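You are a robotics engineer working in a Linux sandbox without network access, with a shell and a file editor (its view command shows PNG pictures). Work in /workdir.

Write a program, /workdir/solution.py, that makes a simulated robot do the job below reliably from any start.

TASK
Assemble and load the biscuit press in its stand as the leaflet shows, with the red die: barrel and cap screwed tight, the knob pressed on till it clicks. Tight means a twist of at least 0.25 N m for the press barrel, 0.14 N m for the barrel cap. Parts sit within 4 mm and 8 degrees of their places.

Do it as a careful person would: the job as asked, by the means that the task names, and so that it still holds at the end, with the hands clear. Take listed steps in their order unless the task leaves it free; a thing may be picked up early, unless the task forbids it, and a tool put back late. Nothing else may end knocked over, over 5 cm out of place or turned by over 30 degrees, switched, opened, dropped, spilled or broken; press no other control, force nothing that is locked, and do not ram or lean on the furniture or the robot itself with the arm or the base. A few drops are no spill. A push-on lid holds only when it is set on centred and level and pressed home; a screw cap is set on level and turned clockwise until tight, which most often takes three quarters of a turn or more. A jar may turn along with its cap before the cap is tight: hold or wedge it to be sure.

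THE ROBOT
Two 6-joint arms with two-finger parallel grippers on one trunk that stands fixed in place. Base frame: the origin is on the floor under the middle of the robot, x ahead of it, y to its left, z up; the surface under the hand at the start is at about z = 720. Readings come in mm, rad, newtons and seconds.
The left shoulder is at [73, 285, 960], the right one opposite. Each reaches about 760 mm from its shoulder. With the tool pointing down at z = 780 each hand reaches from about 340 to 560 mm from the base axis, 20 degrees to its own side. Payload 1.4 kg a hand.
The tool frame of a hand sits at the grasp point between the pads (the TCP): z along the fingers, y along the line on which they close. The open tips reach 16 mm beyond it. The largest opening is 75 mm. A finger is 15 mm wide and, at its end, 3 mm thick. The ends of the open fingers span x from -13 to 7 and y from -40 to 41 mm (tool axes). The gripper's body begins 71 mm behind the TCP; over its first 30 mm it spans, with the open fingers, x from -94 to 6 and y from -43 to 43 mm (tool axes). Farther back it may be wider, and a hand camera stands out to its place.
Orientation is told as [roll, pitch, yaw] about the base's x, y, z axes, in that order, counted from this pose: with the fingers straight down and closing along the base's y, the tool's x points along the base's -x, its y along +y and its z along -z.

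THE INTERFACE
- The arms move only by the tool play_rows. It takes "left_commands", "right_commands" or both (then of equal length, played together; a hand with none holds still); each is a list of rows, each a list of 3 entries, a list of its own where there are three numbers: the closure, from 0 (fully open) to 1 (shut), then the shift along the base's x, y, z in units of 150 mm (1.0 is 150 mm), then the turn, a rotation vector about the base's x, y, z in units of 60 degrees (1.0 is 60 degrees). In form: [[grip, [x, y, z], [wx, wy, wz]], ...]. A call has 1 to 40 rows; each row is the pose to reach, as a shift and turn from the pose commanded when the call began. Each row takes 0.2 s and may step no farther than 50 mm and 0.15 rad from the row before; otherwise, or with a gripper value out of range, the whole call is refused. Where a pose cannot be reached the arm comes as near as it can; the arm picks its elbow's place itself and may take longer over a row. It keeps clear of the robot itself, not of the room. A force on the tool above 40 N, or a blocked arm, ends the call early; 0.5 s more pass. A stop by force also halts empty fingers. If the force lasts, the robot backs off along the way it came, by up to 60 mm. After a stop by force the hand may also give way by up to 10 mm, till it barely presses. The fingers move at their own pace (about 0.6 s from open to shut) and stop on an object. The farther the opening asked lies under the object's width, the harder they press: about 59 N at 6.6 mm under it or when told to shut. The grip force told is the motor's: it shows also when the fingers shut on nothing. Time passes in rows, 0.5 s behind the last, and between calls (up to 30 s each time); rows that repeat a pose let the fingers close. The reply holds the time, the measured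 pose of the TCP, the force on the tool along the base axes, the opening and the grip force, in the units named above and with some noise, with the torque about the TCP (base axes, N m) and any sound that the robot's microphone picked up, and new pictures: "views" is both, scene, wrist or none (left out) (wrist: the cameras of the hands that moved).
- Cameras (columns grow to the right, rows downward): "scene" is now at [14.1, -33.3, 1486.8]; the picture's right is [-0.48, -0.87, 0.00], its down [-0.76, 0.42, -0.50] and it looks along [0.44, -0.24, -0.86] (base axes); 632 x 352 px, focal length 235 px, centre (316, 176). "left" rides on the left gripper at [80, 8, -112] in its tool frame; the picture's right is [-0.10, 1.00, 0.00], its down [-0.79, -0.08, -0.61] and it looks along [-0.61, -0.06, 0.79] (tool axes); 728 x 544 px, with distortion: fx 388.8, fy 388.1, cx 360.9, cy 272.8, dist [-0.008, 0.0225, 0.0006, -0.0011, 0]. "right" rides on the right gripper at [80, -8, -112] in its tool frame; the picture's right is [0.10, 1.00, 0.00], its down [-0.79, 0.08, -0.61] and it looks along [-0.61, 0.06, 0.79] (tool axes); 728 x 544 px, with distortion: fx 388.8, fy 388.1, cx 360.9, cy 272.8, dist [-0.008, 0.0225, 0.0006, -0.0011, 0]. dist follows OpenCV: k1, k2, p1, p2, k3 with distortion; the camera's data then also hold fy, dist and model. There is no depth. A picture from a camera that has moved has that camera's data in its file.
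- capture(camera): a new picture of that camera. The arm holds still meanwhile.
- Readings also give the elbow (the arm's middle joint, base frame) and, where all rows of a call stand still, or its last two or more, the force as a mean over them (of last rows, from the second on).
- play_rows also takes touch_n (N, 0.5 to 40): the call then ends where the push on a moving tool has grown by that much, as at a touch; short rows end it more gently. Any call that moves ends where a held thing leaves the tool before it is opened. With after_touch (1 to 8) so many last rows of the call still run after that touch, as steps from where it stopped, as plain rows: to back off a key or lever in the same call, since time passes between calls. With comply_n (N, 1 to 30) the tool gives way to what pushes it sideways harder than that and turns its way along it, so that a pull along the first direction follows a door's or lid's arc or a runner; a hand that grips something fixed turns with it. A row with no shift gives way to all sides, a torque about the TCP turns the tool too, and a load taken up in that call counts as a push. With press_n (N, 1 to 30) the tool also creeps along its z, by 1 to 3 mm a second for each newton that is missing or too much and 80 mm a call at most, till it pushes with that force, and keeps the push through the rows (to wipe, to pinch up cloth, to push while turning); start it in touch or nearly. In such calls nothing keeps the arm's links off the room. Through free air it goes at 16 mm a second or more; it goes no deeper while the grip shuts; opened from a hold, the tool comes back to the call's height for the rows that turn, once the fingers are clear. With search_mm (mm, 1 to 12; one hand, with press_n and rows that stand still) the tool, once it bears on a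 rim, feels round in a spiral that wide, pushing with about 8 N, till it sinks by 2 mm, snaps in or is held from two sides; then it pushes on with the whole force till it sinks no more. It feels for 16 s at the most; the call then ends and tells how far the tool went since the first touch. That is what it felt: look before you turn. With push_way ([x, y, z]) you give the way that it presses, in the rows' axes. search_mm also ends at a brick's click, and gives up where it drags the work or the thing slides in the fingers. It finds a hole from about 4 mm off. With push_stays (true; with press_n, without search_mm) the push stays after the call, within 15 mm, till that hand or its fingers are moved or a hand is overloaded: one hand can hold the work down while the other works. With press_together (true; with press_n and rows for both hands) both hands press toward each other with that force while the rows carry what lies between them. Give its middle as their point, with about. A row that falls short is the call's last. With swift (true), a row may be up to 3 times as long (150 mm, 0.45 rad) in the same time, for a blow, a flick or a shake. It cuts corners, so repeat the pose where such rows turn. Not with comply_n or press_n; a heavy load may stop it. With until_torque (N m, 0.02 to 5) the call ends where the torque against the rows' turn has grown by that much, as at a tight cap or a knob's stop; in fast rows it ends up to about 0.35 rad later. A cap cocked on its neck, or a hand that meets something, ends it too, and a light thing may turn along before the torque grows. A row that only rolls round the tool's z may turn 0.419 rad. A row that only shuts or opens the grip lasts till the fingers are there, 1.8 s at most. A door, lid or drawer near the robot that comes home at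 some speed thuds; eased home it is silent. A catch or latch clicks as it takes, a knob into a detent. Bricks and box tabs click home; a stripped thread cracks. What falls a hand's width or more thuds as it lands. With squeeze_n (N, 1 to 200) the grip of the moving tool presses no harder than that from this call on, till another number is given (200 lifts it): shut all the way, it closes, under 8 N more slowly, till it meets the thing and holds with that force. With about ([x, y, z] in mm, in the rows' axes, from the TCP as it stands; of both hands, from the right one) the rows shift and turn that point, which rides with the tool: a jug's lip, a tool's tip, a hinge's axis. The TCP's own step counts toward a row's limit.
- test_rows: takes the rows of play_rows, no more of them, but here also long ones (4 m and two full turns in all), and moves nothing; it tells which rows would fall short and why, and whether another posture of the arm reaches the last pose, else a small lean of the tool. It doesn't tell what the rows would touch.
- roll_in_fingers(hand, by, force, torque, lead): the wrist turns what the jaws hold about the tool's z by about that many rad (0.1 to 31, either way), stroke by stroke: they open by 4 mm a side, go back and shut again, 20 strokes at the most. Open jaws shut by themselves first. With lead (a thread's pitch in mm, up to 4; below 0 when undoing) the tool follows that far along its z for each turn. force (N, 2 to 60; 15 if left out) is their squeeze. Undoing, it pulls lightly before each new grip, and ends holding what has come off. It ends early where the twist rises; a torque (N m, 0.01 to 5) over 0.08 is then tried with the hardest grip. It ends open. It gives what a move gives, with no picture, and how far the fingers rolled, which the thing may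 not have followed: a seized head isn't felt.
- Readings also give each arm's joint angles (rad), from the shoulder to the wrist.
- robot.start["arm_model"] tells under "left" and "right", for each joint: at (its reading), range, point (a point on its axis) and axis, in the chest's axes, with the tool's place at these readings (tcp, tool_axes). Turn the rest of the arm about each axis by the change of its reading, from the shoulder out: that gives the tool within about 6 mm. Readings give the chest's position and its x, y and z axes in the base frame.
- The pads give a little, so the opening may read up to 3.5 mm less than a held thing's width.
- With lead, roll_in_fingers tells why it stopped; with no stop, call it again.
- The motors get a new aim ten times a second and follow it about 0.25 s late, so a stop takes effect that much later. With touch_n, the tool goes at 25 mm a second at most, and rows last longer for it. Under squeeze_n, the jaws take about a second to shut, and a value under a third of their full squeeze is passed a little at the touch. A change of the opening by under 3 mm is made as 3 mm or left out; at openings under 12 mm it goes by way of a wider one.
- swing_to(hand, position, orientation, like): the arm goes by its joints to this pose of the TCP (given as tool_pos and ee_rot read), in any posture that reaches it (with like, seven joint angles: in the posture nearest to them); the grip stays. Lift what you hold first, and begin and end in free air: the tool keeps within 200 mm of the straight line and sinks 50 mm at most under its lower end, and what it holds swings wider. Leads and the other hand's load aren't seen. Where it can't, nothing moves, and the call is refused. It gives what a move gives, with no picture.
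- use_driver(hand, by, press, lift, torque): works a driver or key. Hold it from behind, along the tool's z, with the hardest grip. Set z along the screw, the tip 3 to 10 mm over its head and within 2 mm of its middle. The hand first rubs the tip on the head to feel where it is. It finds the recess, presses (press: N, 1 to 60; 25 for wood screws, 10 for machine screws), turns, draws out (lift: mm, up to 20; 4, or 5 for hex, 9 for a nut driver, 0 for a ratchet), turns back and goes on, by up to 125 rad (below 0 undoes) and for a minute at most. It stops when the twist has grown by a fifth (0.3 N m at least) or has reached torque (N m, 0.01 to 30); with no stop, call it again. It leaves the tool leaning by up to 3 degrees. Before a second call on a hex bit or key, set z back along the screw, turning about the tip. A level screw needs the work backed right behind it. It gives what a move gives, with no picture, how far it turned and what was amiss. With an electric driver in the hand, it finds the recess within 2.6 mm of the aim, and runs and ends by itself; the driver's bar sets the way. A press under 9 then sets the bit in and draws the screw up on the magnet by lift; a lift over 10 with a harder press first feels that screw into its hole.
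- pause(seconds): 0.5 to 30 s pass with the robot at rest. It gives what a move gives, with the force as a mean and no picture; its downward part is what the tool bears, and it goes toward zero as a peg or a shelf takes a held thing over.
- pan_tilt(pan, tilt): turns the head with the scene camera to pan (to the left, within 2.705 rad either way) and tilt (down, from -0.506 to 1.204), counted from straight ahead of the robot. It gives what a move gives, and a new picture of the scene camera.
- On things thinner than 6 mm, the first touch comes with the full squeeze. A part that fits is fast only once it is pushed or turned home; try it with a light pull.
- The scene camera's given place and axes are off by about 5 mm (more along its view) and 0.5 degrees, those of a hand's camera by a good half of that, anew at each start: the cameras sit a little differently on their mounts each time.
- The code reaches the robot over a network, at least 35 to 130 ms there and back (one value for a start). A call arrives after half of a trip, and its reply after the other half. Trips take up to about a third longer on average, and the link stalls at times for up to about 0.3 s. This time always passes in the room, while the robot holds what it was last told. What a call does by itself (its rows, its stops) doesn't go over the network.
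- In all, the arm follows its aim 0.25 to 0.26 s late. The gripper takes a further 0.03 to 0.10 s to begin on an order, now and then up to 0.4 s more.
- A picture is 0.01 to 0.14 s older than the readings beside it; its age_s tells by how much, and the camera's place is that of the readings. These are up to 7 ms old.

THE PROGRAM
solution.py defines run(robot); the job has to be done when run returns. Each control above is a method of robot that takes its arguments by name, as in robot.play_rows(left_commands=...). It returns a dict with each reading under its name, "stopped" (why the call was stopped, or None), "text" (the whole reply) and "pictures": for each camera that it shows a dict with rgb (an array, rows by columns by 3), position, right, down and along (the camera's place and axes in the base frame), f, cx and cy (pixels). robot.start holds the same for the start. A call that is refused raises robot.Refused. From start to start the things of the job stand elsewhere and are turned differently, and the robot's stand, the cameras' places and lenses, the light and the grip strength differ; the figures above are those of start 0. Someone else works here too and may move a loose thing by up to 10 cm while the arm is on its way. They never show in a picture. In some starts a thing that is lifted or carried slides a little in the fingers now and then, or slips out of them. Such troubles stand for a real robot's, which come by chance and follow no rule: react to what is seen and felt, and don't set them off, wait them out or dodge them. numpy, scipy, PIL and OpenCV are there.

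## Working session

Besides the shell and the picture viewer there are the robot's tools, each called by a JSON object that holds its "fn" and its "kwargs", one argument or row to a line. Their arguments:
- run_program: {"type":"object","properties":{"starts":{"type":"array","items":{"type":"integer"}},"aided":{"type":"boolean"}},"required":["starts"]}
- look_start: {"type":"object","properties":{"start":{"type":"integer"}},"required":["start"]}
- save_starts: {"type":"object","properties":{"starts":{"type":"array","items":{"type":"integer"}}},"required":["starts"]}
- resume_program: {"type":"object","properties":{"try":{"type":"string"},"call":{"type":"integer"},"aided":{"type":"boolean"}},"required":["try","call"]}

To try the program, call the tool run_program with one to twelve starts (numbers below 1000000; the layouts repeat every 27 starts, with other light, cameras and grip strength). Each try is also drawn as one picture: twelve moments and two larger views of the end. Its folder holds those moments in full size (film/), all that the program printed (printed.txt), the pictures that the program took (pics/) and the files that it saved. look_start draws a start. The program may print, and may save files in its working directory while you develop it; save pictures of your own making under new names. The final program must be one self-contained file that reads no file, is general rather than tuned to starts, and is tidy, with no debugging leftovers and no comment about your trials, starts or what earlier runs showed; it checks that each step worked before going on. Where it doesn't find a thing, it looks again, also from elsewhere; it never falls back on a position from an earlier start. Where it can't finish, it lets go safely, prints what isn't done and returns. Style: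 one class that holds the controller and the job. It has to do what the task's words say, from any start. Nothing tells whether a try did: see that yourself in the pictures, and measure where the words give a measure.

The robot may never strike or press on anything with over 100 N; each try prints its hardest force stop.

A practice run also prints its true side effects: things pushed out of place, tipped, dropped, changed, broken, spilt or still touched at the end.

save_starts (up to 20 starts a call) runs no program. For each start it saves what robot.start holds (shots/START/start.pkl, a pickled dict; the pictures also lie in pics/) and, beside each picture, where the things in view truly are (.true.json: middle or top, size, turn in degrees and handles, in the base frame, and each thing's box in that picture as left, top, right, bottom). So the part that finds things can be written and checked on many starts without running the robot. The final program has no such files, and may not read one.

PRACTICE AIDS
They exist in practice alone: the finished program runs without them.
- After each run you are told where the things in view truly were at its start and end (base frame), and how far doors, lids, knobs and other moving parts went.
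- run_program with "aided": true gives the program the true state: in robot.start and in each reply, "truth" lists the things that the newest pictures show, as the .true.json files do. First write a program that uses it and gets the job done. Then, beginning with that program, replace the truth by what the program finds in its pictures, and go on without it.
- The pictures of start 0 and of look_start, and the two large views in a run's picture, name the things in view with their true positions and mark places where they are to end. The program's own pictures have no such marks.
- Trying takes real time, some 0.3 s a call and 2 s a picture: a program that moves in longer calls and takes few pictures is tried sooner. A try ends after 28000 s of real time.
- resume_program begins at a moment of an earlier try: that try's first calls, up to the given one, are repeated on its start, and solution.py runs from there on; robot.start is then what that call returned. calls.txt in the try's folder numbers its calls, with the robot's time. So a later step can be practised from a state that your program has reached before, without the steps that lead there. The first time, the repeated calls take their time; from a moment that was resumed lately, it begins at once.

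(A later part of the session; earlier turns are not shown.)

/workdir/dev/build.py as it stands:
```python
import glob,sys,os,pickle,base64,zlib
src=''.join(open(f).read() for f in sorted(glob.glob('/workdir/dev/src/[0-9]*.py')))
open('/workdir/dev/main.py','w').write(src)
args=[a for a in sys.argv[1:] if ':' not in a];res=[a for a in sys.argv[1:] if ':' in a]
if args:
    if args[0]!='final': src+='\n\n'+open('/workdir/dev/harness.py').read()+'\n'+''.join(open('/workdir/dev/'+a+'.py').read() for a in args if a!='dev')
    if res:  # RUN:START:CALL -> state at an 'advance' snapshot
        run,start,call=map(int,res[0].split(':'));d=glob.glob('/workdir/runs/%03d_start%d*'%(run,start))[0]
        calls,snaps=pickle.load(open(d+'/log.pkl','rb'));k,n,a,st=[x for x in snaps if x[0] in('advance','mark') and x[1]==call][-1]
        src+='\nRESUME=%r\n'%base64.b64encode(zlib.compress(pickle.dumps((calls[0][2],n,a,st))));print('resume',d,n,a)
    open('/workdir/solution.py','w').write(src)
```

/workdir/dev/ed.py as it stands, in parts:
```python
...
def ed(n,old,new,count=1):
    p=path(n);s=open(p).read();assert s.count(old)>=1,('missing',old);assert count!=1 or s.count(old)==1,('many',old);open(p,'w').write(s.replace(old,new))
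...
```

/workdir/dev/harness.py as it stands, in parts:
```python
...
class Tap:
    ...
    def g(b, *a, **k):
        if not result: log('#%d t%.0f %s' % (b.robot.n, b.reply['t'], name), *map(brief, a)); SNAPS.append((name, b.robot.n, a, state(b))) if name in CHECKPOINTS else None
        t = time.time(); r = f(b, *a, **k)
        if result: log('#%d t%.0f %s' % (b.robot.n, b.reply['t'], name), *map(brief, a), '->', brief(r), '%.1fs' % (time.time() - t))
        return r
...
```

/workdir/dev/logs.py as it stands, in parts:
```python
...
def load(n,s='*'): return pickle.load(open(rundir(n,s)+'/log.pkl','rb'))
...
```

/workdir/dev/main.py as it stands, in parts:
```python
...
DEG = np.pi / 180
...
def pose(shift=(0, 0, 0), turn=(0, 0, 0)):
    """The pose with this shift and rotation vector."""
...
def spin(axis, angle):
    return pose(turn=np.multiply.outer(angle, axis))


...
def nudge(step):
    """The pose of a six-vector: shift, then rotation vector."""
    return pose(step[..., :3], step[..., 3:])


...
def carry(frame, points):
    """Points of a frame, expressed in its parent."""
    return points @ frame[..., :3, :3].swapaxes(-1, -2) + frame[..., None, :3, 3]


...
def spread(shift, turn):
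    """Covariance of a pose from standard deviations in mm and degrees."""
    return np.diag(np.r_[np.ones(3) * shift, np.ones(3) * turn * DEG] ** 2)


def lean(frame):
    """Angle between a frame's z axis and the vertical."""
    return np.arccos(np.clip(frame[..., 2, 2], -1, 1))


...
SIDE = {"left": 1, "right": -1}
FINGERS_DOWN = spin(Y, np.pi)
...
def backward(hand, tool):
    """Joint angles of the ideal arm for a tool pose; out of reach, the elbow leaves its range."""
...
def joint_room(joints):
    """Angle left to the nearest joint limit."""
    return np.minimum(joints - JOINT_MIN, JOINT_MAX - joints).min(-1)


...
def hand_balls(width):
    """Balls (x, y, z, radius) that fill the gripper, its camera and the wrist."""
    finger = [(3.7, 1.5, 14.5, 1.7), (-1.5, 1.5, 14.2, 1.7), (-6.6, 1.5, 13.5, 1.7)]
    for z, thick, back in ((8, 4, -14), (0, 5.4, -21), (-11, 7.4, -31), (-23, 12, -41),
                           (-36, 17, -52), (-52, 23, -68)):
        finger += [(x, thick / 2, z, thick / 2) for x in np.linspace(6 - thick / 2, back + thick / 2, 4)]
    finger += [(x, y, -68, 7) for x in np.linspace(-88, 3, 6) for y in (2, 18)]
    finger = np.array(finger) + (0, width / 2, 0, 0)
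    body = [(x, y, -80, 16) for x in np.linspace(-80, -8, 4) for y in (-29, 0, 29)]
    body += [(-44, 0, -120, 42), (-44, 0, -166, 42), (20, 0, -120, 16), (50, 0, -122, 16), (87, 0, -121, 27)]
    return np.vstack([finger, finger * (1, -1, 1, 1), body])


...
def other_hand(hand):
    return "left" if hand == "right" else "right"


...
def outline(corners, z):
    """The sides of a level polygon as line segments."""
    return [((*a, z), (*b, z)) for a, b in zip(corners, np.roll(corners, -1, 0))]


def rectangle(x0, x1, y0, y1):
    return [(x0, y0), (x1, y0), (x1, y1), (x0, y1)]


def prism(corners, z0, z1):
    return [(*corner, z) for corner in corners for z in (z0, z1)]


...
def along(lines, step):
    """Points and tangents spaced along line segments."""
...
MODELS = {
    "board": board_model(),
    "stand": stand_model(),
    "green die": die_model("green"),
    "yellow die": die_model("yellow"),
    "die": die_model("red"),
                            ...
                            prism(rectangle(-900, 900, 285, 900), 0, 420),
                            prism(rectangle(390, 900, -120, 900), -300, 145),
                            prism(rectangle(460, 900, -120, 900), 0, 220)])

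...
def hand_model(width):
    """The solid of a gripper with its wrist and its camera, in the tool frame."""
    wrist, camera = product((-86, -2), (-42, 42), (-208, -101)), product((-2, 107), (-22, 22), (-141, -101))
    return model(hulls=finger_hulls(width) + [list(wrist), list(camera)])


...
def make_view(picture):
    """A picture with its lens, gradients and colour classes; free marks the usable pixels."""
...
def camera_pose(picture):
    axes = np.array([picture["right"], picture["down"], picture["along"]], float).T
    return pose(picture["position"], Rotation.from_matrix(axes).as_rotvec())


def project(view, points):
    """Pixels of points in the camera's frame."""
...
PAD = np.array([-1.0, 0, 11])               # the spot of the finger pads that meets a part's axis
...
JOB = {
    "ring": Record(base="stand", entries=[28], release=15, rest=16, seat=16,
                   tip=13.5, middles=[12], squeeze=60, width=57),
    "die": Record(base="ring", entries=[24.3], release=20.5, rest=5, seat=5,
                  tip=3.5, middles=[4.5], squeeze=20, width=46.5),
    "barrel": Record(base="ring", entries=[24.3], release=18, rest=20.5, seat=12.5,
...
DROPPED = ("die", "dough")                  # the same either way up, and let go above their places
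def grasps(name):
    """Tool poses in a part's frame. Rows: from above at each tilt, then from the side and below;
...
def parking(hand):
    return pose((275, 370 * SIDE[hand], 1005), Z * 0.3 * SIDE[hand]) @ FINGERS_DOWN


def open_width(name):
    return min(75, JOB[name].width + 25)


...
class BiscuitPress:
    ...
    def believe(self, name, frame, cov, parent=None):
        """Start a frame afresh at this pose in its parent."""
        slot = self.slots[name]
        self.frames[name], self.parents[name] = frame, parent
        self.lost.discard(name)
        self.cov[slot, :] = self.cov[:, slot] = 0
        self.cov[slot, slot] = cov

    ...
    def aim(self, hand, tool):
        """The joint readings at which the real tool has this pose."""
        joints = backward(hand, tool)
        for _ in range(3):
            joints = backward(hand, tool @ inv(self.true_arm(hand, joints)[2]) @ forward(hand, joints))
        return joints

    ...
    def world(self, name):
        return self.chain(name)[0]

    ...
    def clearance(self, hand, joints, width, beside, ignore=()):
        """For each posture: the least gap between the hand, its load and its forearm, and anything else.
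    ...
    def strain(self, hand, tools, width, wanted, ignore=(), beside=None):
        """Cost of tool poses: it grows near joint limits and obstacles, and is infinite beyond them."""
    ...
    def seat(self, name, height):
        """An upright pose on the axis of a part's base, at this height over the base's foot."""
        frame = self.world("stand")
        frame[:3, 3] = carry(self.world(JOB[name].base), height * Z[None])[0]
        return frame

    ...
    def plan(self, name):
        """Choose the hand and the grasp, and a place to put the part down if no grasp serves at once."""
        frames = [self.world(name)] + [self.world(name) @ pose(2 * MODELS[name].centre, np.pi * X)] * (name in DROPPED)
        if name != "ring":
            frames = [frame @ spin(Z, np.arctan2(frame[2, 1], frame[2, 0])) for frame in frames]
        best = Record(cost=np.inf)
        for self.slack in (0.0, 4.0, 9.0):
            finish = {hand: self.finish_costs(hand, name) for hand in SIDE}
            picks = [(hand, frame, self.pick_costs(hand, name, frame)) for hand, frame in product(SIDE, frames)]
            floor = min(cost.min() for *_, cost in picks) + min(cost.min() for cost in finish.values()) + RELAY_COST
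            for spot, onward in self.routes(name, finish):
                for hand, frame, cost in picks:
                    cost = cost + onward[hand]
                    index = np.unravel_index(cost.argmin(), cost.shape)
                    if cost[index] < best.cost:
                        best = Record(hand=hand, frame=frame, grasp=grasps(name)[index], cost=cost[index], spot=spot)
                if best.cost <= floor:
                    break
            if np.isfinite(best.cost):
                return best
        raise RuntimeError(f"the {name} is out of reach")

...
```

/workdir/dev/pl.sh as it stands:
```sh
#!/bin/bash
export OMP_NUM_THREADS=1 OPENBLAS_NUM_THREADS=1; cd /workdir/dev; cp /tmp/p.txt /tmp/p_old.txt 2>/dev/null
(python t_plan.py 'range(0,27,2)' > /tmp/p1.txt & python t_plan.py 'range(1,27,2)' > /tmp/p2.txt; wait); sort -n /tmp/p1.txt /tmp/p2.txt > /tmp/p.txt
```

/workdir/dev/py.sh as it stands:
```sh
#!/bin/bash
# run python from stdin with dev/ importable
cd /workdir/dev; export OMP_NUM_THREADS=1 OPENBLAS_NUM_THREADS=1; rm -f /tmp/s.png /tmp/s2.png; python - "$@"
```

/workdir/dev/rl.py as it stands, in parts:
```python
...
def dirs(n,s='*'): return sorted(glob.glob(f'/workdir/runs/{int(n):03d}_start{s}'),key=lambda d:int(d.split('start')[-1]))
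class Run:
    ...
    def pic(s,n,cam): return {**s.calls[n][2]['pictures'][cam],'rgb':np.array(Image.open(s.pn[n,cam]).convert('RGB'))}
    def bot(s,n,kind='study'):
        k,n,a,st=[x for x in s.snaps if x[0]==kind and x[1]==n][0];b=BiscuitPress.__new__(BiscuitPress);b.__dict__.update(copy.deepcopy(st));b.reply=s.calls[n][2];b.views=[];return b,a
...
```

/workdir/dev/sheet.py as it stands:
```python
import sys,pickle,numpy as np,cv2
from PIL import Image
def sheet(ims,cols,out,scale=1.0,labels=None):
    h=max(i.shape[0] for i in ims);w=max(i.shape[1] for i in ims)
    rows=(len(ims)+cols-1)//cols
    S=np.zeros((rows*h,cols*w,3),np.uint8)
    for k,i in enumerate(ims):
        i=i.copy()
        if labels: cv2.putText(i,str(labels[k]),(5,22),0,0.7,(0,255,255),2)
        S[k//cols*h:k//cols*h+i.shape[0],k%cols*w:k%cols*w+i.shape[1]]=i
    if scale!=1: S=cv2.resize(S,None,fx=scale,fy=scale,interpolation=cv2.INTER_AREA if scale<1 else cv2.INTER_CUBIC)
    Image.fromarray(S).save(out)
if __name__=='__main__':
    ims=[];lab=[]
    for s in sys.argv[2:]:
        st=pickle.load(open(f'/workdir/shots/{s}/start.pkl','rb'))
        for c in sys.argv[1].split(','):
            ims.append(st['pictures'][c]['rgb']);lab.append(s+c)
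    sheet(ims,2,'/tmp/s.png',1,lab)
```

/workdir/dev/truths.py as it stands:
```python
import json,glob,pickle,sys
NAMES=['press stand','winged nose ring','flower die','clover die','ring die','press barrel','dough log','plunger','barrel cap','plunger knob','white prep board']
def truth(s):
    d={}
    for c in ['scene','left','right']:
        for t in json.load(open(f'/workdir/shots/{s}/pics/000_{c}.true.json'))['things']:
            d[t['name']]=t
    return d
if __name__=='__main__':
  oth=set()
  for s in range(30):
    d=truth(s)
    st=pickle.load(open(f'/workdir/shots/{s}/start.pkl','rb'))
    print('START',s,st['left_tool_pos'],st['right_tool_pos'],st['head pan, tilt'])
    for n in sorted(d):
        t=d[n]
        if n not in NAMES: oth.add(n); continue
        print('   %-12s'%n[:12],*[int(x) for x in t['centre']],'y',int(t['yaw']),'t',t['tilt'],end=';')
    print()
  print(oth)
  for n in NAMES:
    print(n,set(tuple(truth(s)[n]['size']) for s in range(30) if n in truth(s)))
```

View /tmp/s.png

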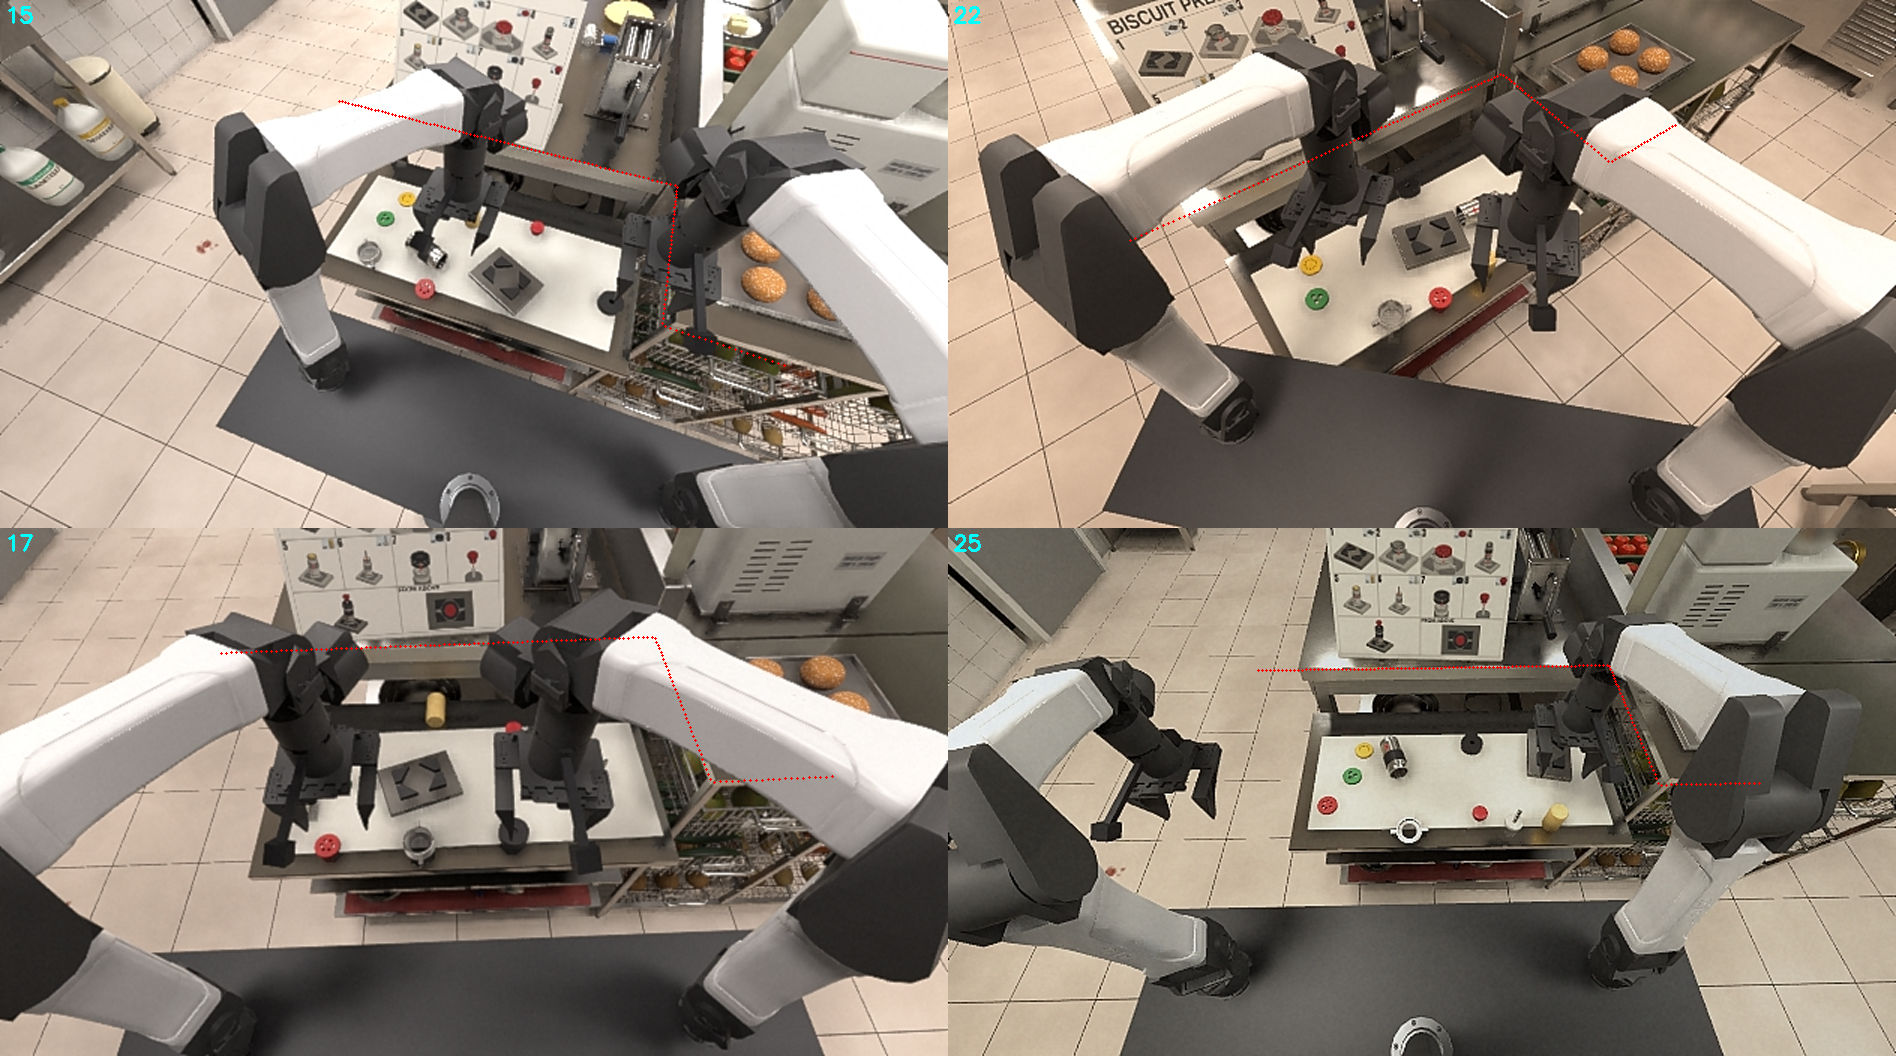

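```bash
cd /workdir/dev; ./py.sh <<'E'
from rl import *
c=[]
for rn,s in ((20,3),(20,26),(20,13),(17,10),(20,8)):
    r=Run(rn,s)
    for k,n,a,st in r.snaps:
        if k!='studied': continue
        eye=a[1];p=inv(eye)@np.array([400,60,60,1])
        if p[2]>100 and abs(p[0]/p[2])<.55 and abs(p[1]/p[2])<.5 and eye[0,2]>.45: c.append((eye[2,3],rn,s,n))
c.sort();print(c[:12]);ims=[]
for z,rn,s,n in [c[0],c[3],c[6],c[9]]:
    r=Run(rn,s);b,(h,eye)=r.bot(n,'studied');p=r.pic(n,h);v=make_view(p);im=(255*(p['rgb']/255.)**0.7).astype(np.uint8)
    for x,z,col in ((390,145,(255,0,0)),(390,100,(255,0,255)),(390,-10,(0,255,0)),(420,-10,(0,255,255)),(420,50,(255,255,0))):
        P=carry(inv(eye),along([((x,-120,z),(x,235,z))],10)[0]);P=P[P[:,2]>30]
        for u in project(v,P): cv2.circle(im,tuple(u.round().astype(int)),1,col,-1)
    ims.append(np.ascontiguousarray(im[::-1,::-1]))
sheet(ims,2,'/tmp/s.png',1)
E
```

```text
[(np.float64(56.143786303545085), 20, 13, 216), (np.float64(70.73350863501454), 20, 13, 214), (np.float64(76.50972077677459), 20, 13, 220), (np.float64(93.23110633570128), 20, 13, 108), (np.float64(96.79993071989404), 20, 13, 212), (np.float64(113.42681205164833), 20, 13, 105), (np.float64(116.03426714746448), 20, 26, 250), (np.float64(122.04492147656227), 17, 10, 86), (np.float64(132.06487086768854), 17, 10, 84), (np.float64(132.50601134678985), 20, 13, 192), (np.float64(134.1249581190074), 20, 26, 248), (np.float64(140.71515144646713), 20, 13, 117)]
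```

View /tmp/s.png

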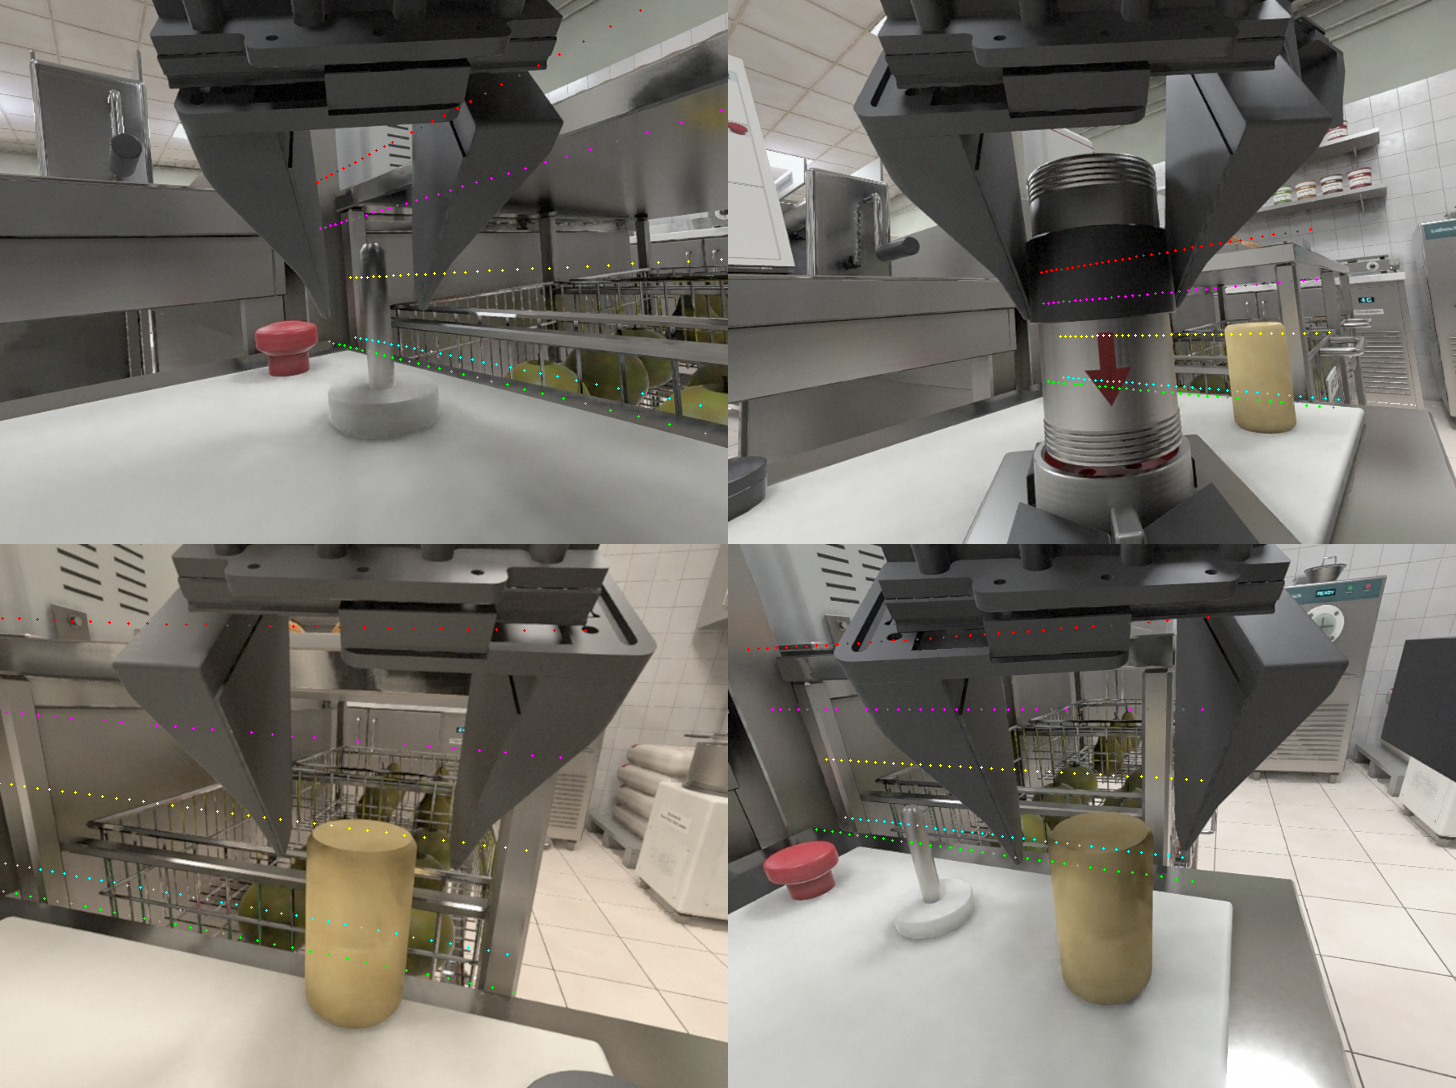

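```bash
cd /workdir/dev; ./py.sh <<'E'
from rl import *
c=[]
for rn,s in ((18,'*'),(19,'*'),(20,'*')):
  for d in dirs(rn,s):
    r=Run(d)
    for k,n,a,st in r.snaps:
        if k!='studied': continue
        b,(h,eye)=r.bot(n,'studied');o=other_hand(h);p=(inv(b.world((h,'camera')))@b.world((o,'camera')))[:3,3]
        if p[2]>60 and abs(p[0]/p[2])<.85 and -.62<p[1]/p[2]<.15: c.append((round(norm(p)),d,n))
c.sort();print(c[:10]);ims=[]
for _,d,n in c[:6]:
    r=Run(d);b,(h,eye)=r.bot(n,'studied');p=r.pic(n,h);v=make_view(p);im=(255*(p['rgb']/255.)**0.55).astype(np.uint8)
    F=inv(b.world((h,'camera')))@b.world((other_hand(h),'camera'));R=rectangle(-21,21,-21,21)
    u0=project(v,F[:3,3]).round().astype(int);im=cv2.resize(cv2.getRectSubPix(im,(200,200),tuple(map(float,u0))),None,fx=3,fy=3,interpolation=cv2.INTER_CUBIC)
    for u in project(v,carry(F,along(outline(R,0)+outline(R,-23),2)[0])): cv2.circle(im,tuple(((u-u0+100)*3).round().astype(int)),1,(0,255,0),-1)
    ims.append(np.ascontiguousarray(im[::-1,::-1]))
sheet(ims,3,'/tmp/s.png',1)
E
```

```text
[]Traceback (most recent call last):
  File "<stdin>", line 17, in <module>
  File "/workdir/dev/sheet.py", line 4, in sheet
    h=max(i.shape[0] for i in ims);w=max(i.shape[1] for i in ims)
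ValueError: max() iterable argument is empty
```

View /tmp/s.png

```text
The path /tmp/s.png does not exist. Please provide a valid path.
```

```bash
cd /workdir/dev; ./py.sh <<'E'
from rl import *
c=[]
for s in range(30):
    st=pickle.load(open(f'/workdir/shots/{s}/start.pkl','rb'));P=st['pictures']
    for a in P:
        for o in SIDE:
            if a==o: continue
            F=inv(camera_pose(P[a]))@camera_pose(P[o]);p=F[:3,3]
            if p[2]>60 and abs(p[0]/p[2])<.85 and abs(p[1]/p[2])<.62: c.append((round(norm(p)/P[a]['f']*100),s,a,o))
c.sort();print(c[:10]);ims=[]
for _,s,a,o in c[:6]:
    P=pickle.load(open(f'/workdir/shots/{s}/start.pkl','rb'))['pictures'];p=P[a];v=make_view(p);im=(255*(p['rgb']/255.)**0.55).astype(np.uint8)
    F=inv(camera_pose(p))@camera_pose(P[o]);R=rectangle(-21,21,-21,21);k=6 if a=='scene' else 3;W=480//k
    u0=project(v,F[:3,3]).round().astype(int);im=cv2.resize(cv2.getRectSubPix(im,(W,W),tuple(map(float,u0))),None,fx=k,fy=k,interpolation=cv2.INTER_CUBIC)
    for u in project(v,carry(F,along(outline(R,0)+outline(R,-23),2)[0])): cv2.circle(im,tuple(((u-u0+W/2)*k).round().astype(int)),1,(0,255,0),-1)
    ims.append(im)
sheet(ims,3,'/tmp/s.png',1)
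E
```

```text
[(141, 17, 'scene', 'right'), (153, 14, 'scene', 'right'), (153, 22, 'scene', 'right'), (156, 6, 'scene', 'right'), (156, 8, 'scene', 'left'), (162, 17, 'scene', 'left'), (163, 6, 'scene', 'left'), (171, 21, 'scene', 'right'), (171, 22, 'scene', 'left'), (172, 26, 'scene', 'left')]
```

View /tmp/s.png

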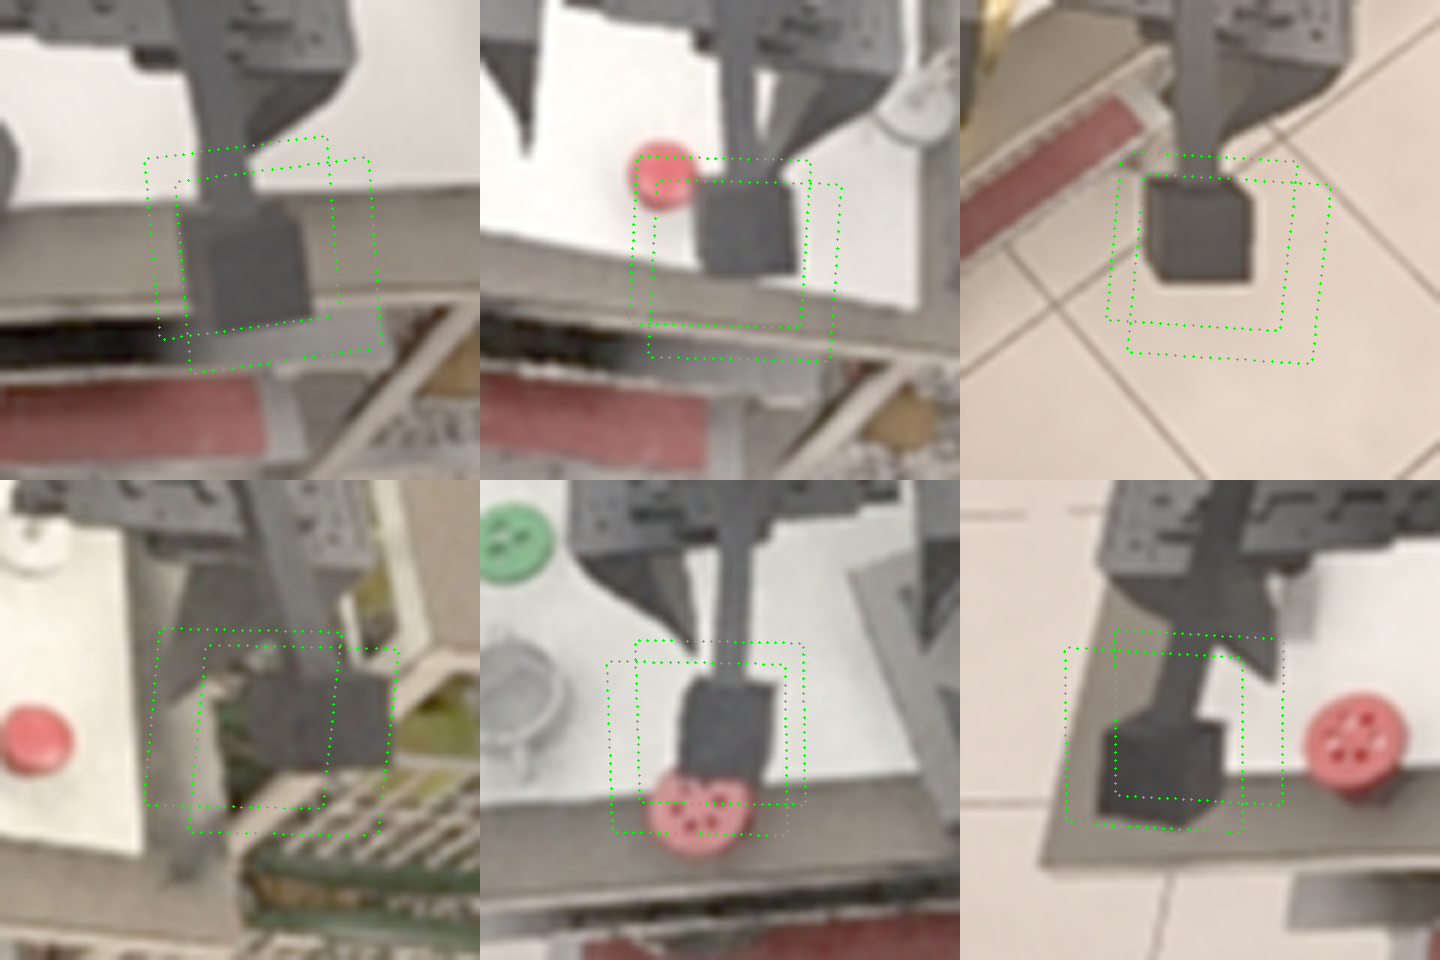

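```bash
cd /workdir/dev; ./py.sh <<'E'
from ed import *
ed(1,'''    body += [(-44, 0, -120, 42), (-44, 0, -166, 42), (20, 0, -120, 16), (50, 0, -122, 16), (87, 0, -121, 27)]
''','''    body += [(-44, 0, -120, 42), (-44, 0, -166, 42), (20, 0, -119, 15), (50, 0, -119, 15)]
    body += [(85, y, -118.5, 17) for y in (-8, 8)]
''')
ed(2,"product((-2, 107), (-22, 22), (-141, -101))","product((-2, 101), (-22, 22), (-135, -101))")
ed(2,'''                            prism(rectangle(390, 900, -120, 900), -300, 145),
''','''                            prism(rectangle(397, 900, -120, 900), 100, 145),
                            prism(rectangle(410, 900, -120, 900), -300, 145),
''')
ed(7,"for self.slack in (0.0, 4.0, 9.0):","for self.slack in (0.0, 4.0):")
E
python build.py; ./pl.sh; diff /tmp/p_old.txt /tmp/p.txt >/dev/null; grep -n "NONE\|>\|s4" /tmp/p.txt | cut -d: -f2-
```

```text
0 9s ri: r8/2.1 | di: r15/2.0 | ba: r112/8.1>L l45/3.2 [r8:195] | do: r15/1.6 | pl: r15/1.2 | ca: r60/4.1 [r8:195] | kn: r15/2.2
1 10s ri: l8/2.1 | di: l8/1.7 | ba: l60/7.4>U l8/1.4 [l8:195] | do: l15/1.6 | pl: r8/0.9 | ca: r-37/3.5 [r8:195] | kn: r15/3.0
9 10s ri: l8/2.1 | di: l8/1.7 | ba: l90/7.0>L l60/3.3 [l8:195] | do: r8/1.3 | pl: r8/0.9 | ca: r0/1.7 [r8:195] | kn: r8/2.1
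10 11s ri: l8/2.1 | di: l8/1.7 | ba: r-37/3.6 [l8:195] | do: r-90/18.8>L l-45/7.0>U l15/1.6 | pl: r8/0.9 | ca: l30/2.9 [r8:195] | kn: r15/2.5
13 10s ri: l8/2.1 | di: l8/1.7 | ba: l112/7.8>L l60/3.3 [l8:195] | do: r8/1.3 | pl: r8/0.9 | ca: l23/2.5 [r7:195] | kn: r8/2.1
16 10s ri: r23/2.8 | di: r23/2.3 | ba: l-37/7.3>U r23/1.9 [r30:140] | do: r30/2.4 | pl: r30/2.1 | ca: r38/2.9 [r30:120] | kn: r30/3.8
17 5s ri: l8/2.3 | di: l15/2.0 | ba: l-60/3.9 [l15:195] | do: NONE | pl: r45/2.9 | ca: l23/2.5 [l23:165] | kn: r30/7.8>U l23/3.2
18 8s ri: l30/3.2 | di: l30/2.7 | ba: l90/6.9>L l53/3.3 [r8:195] | do: r23/2.0 | pl: r23/1.6 | ca: r23/2.5 [r15:195] | kn: r23/2.6
22 9s ri: l15/2.4 | di: l15/2.0 | ba: r75/8.0 [l15:195] | do: l23/2.2 | pl: r38/2.8 | ca: l45/4.1 [l23:155] | kn: NONE
25 9s ri: r15/3.0 | di: r45/3.5 | ba: l-37/7.3>U r23/1.9 [r23:160] | do: r30/2.4 | pl: r30/2.1 | ca: r30/2.9 [r30:140] | kn: NONE
```

```bash
cd /workdir/dev; cat > t_far.py <<'E'
from t_plan import *
for s,n in ((17,'dough'),(22,'knob'),(10,'dough')):
    b=world(s);b.slack=4
    for m in list(JOB)[:list(JOB).index(n)]: b.believe(m,inv(b.world('stand'))@b.seat(m,JOB[m].seat),spread(1,1),'stand')
    frames=[b.world(n)]+[b.world(n)@pose(2*MODELS[n].centre,np.pi*X)]*(n in DROPPED)
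    for sc in ((3,3,8,4,8),(4,5,15,4,15),(4,5,25,4,25)):
      rng=np.random.default_rng(0);N=150000;G=grasps(n).reshape(-1,4,4);idx=rng.integers(len(G),size=N)
      d=rng.uniform(-1,1,(N,6))*(sc[0],0,sc[1],sc[2]*DEG,sc[3]*DEG,sc[4]*DEG)
      H=G[idx]@pose(PAD)@nudge(d)@pose(-PAD);t=time.time();res=[]
      for h in SIDE:
        for f in frames:
            f=f@spin(Z,np.arctan2(f[2,1],f[2,0]));T=f@H;ok=np.flatnonzero(joint_room(backward(h,T))>0.02)
            if not len(ok): continue
            c=b.strain(h,T[ok],open_width(n),16);k=c.argmin();i=ok[k]
            if np.isfinite(c[k]):
                J=b.aim(h,T[i:i+1]);g=b.clearance(h,J,open_width(n),(backward(other_hand(h),parking(other_hand(h))),75))
                res.append('%s c%.1f n%d tilt%.0f elbow%.2f gap%.1f roll%.0f d%s'%(h[0],c[k],np.isfinite(c).sum(),lean(T[i]@FINGERS_DOWN)/DEG,J[0,2],g[0],np.arcsin(T[i,2,1])/DEG,(d[i]/[1,1,1,DEG,DEG,DEG]).round(0)))
      print(s,sc,'%.0fs'%(time.time()-t),' | '.join(res))
E
./py.sh < t_far.py
```

```text
17 (3, 3, 8, 4, 8) 6s l c10.5 n4 tilt34 elbow0.60 gap4.5 roll-29 d[ 2. -0. -3.  1. -1. -7.] | l c9.5 n2 tilt55 elbow0.62 gap5.2 roll25 d[-2.  0. -3. -1. -2. -8.]
17 (4, 5, 15, 4, 15) 5s l c1.8 n79 tilt57 elbow0.98 gap5.0 roll27 d[ -3.   0.  -3.  -8.  -0. -11.] | l c3.2 n19 tilt56 elbow0.89 gap5.7 roll25 d[ -1.   0.  -4.  -8.   1. -13.]
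17 (4, 5, 25, 4, 25) 5s l c1.4 n107 tilt51 elbow1.02 gap7.7 roll26 d[ -3.   0.  -5.   3.   4. -25.] | l c1.9 n17 tilt55 elbow0.97 gap4.6 roll31 d[ -2.  -0.  -5. -20.   2.   3.]
22 (3, 3, 8, 4, 8) 1s r c7.8 n184 tilt57 elbow0.63 gap14.0 roll5 d[-3. -0. -3. -5.  3.  3.]
22 (4, 5, 15, 4, 15) 1s r c5.7 n204 tilt59 elbow0.75 gap10.3 roll16 d[ -2.  -0.  -4. -13.   3.  11.]
22 (4, 5, 25, 4, 25) 1s r c4.1 n231 tilt59 elbow0.80 gap12.5 roll24 d[ -0.   0.  -4. -14.  -3.  19.]
10 (3, 3, 8, 4, 8) 5s r c0.3 n966 tilt23 elbow0.98 gap14.2 roll-19 d[-3.  0. -2.  4.  2. -1.] | r c0.3 n1091 tilt28 elbow0.96 gap14.1 roll-18 d[-3.  0. -3.  4.  0.  0.]
10 (4, 5, 15, 4, 15) 5s r c0.3 n1014 tilt20 elbow1.00 gap14.0 roll20 d[-2. -0. -3. -5.  1. -1.] | r c0.3 n1176 tilt20 elbow0.99 gap14.2 roll20 d[ 4.  0. -2. -5.  4.  1.]
10 (4, 5, 25, 4, 25) 5s r c0.3 n991 tilt27 elbow1.04 gap14.0 roll-20 d[-1.  0. -4.  5. -3. -2.] | r c0.3 n1265 tilt20 elbow0.98 gap14.2 roll19 d[-0.  0. -3. -4. -2.  0.]
```

```bash
cd /workdir; wc -l dev/src/*.py; ls dev; ls runs | tail -20
```

```text
  217 dev/src/1_geometry.py
  183 dev/src/2_models.py
  248 dev/src/3_vision.py
  234 dev/src/4_filter.py
  175 dev/src/5_finding.py
  163 dev/src/6_motion.py
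  131 dev/src/7_planning.py
  411 dev/src/8_job.py
    3 dev/src/9_run.py
 1765 total
__pycache__
ba.pkl
ba.py
base.py
build.py
cal1.py
ed.py
fake.py
fing.pkl
fing.py
geo.py
harness.py
kerr.py
kerr2.py
kerr3.py
kin.py
lg.sh
logs.py
main.py
ov.py
pl.sh
py.sh
rl.py
sheet.py
src
t_board.py
t_body.py
t_body2.py
t_dbg.py
t_far.py
t_filter.py
t_find.py
t_inn.py
t_lag.py
t_match.py
t_mis.py
t_plan.py
t_rel.py
t_sup.py
truths.py
vis.py
x_body.py
x_far.py
x_kp.py
x_lag.py
x_lim.py
x_pull.py
x_survey.py
x_two.py
015_start3
015_start6
015_start8
016_start33
016_start6
016_start7
017_start10
017_start26
017_start3
017_start6
018_start3
019_start3
020_start13
020_start26
020_start3
020_start5
020_start8
021_start3
022_start8
023_start13
```

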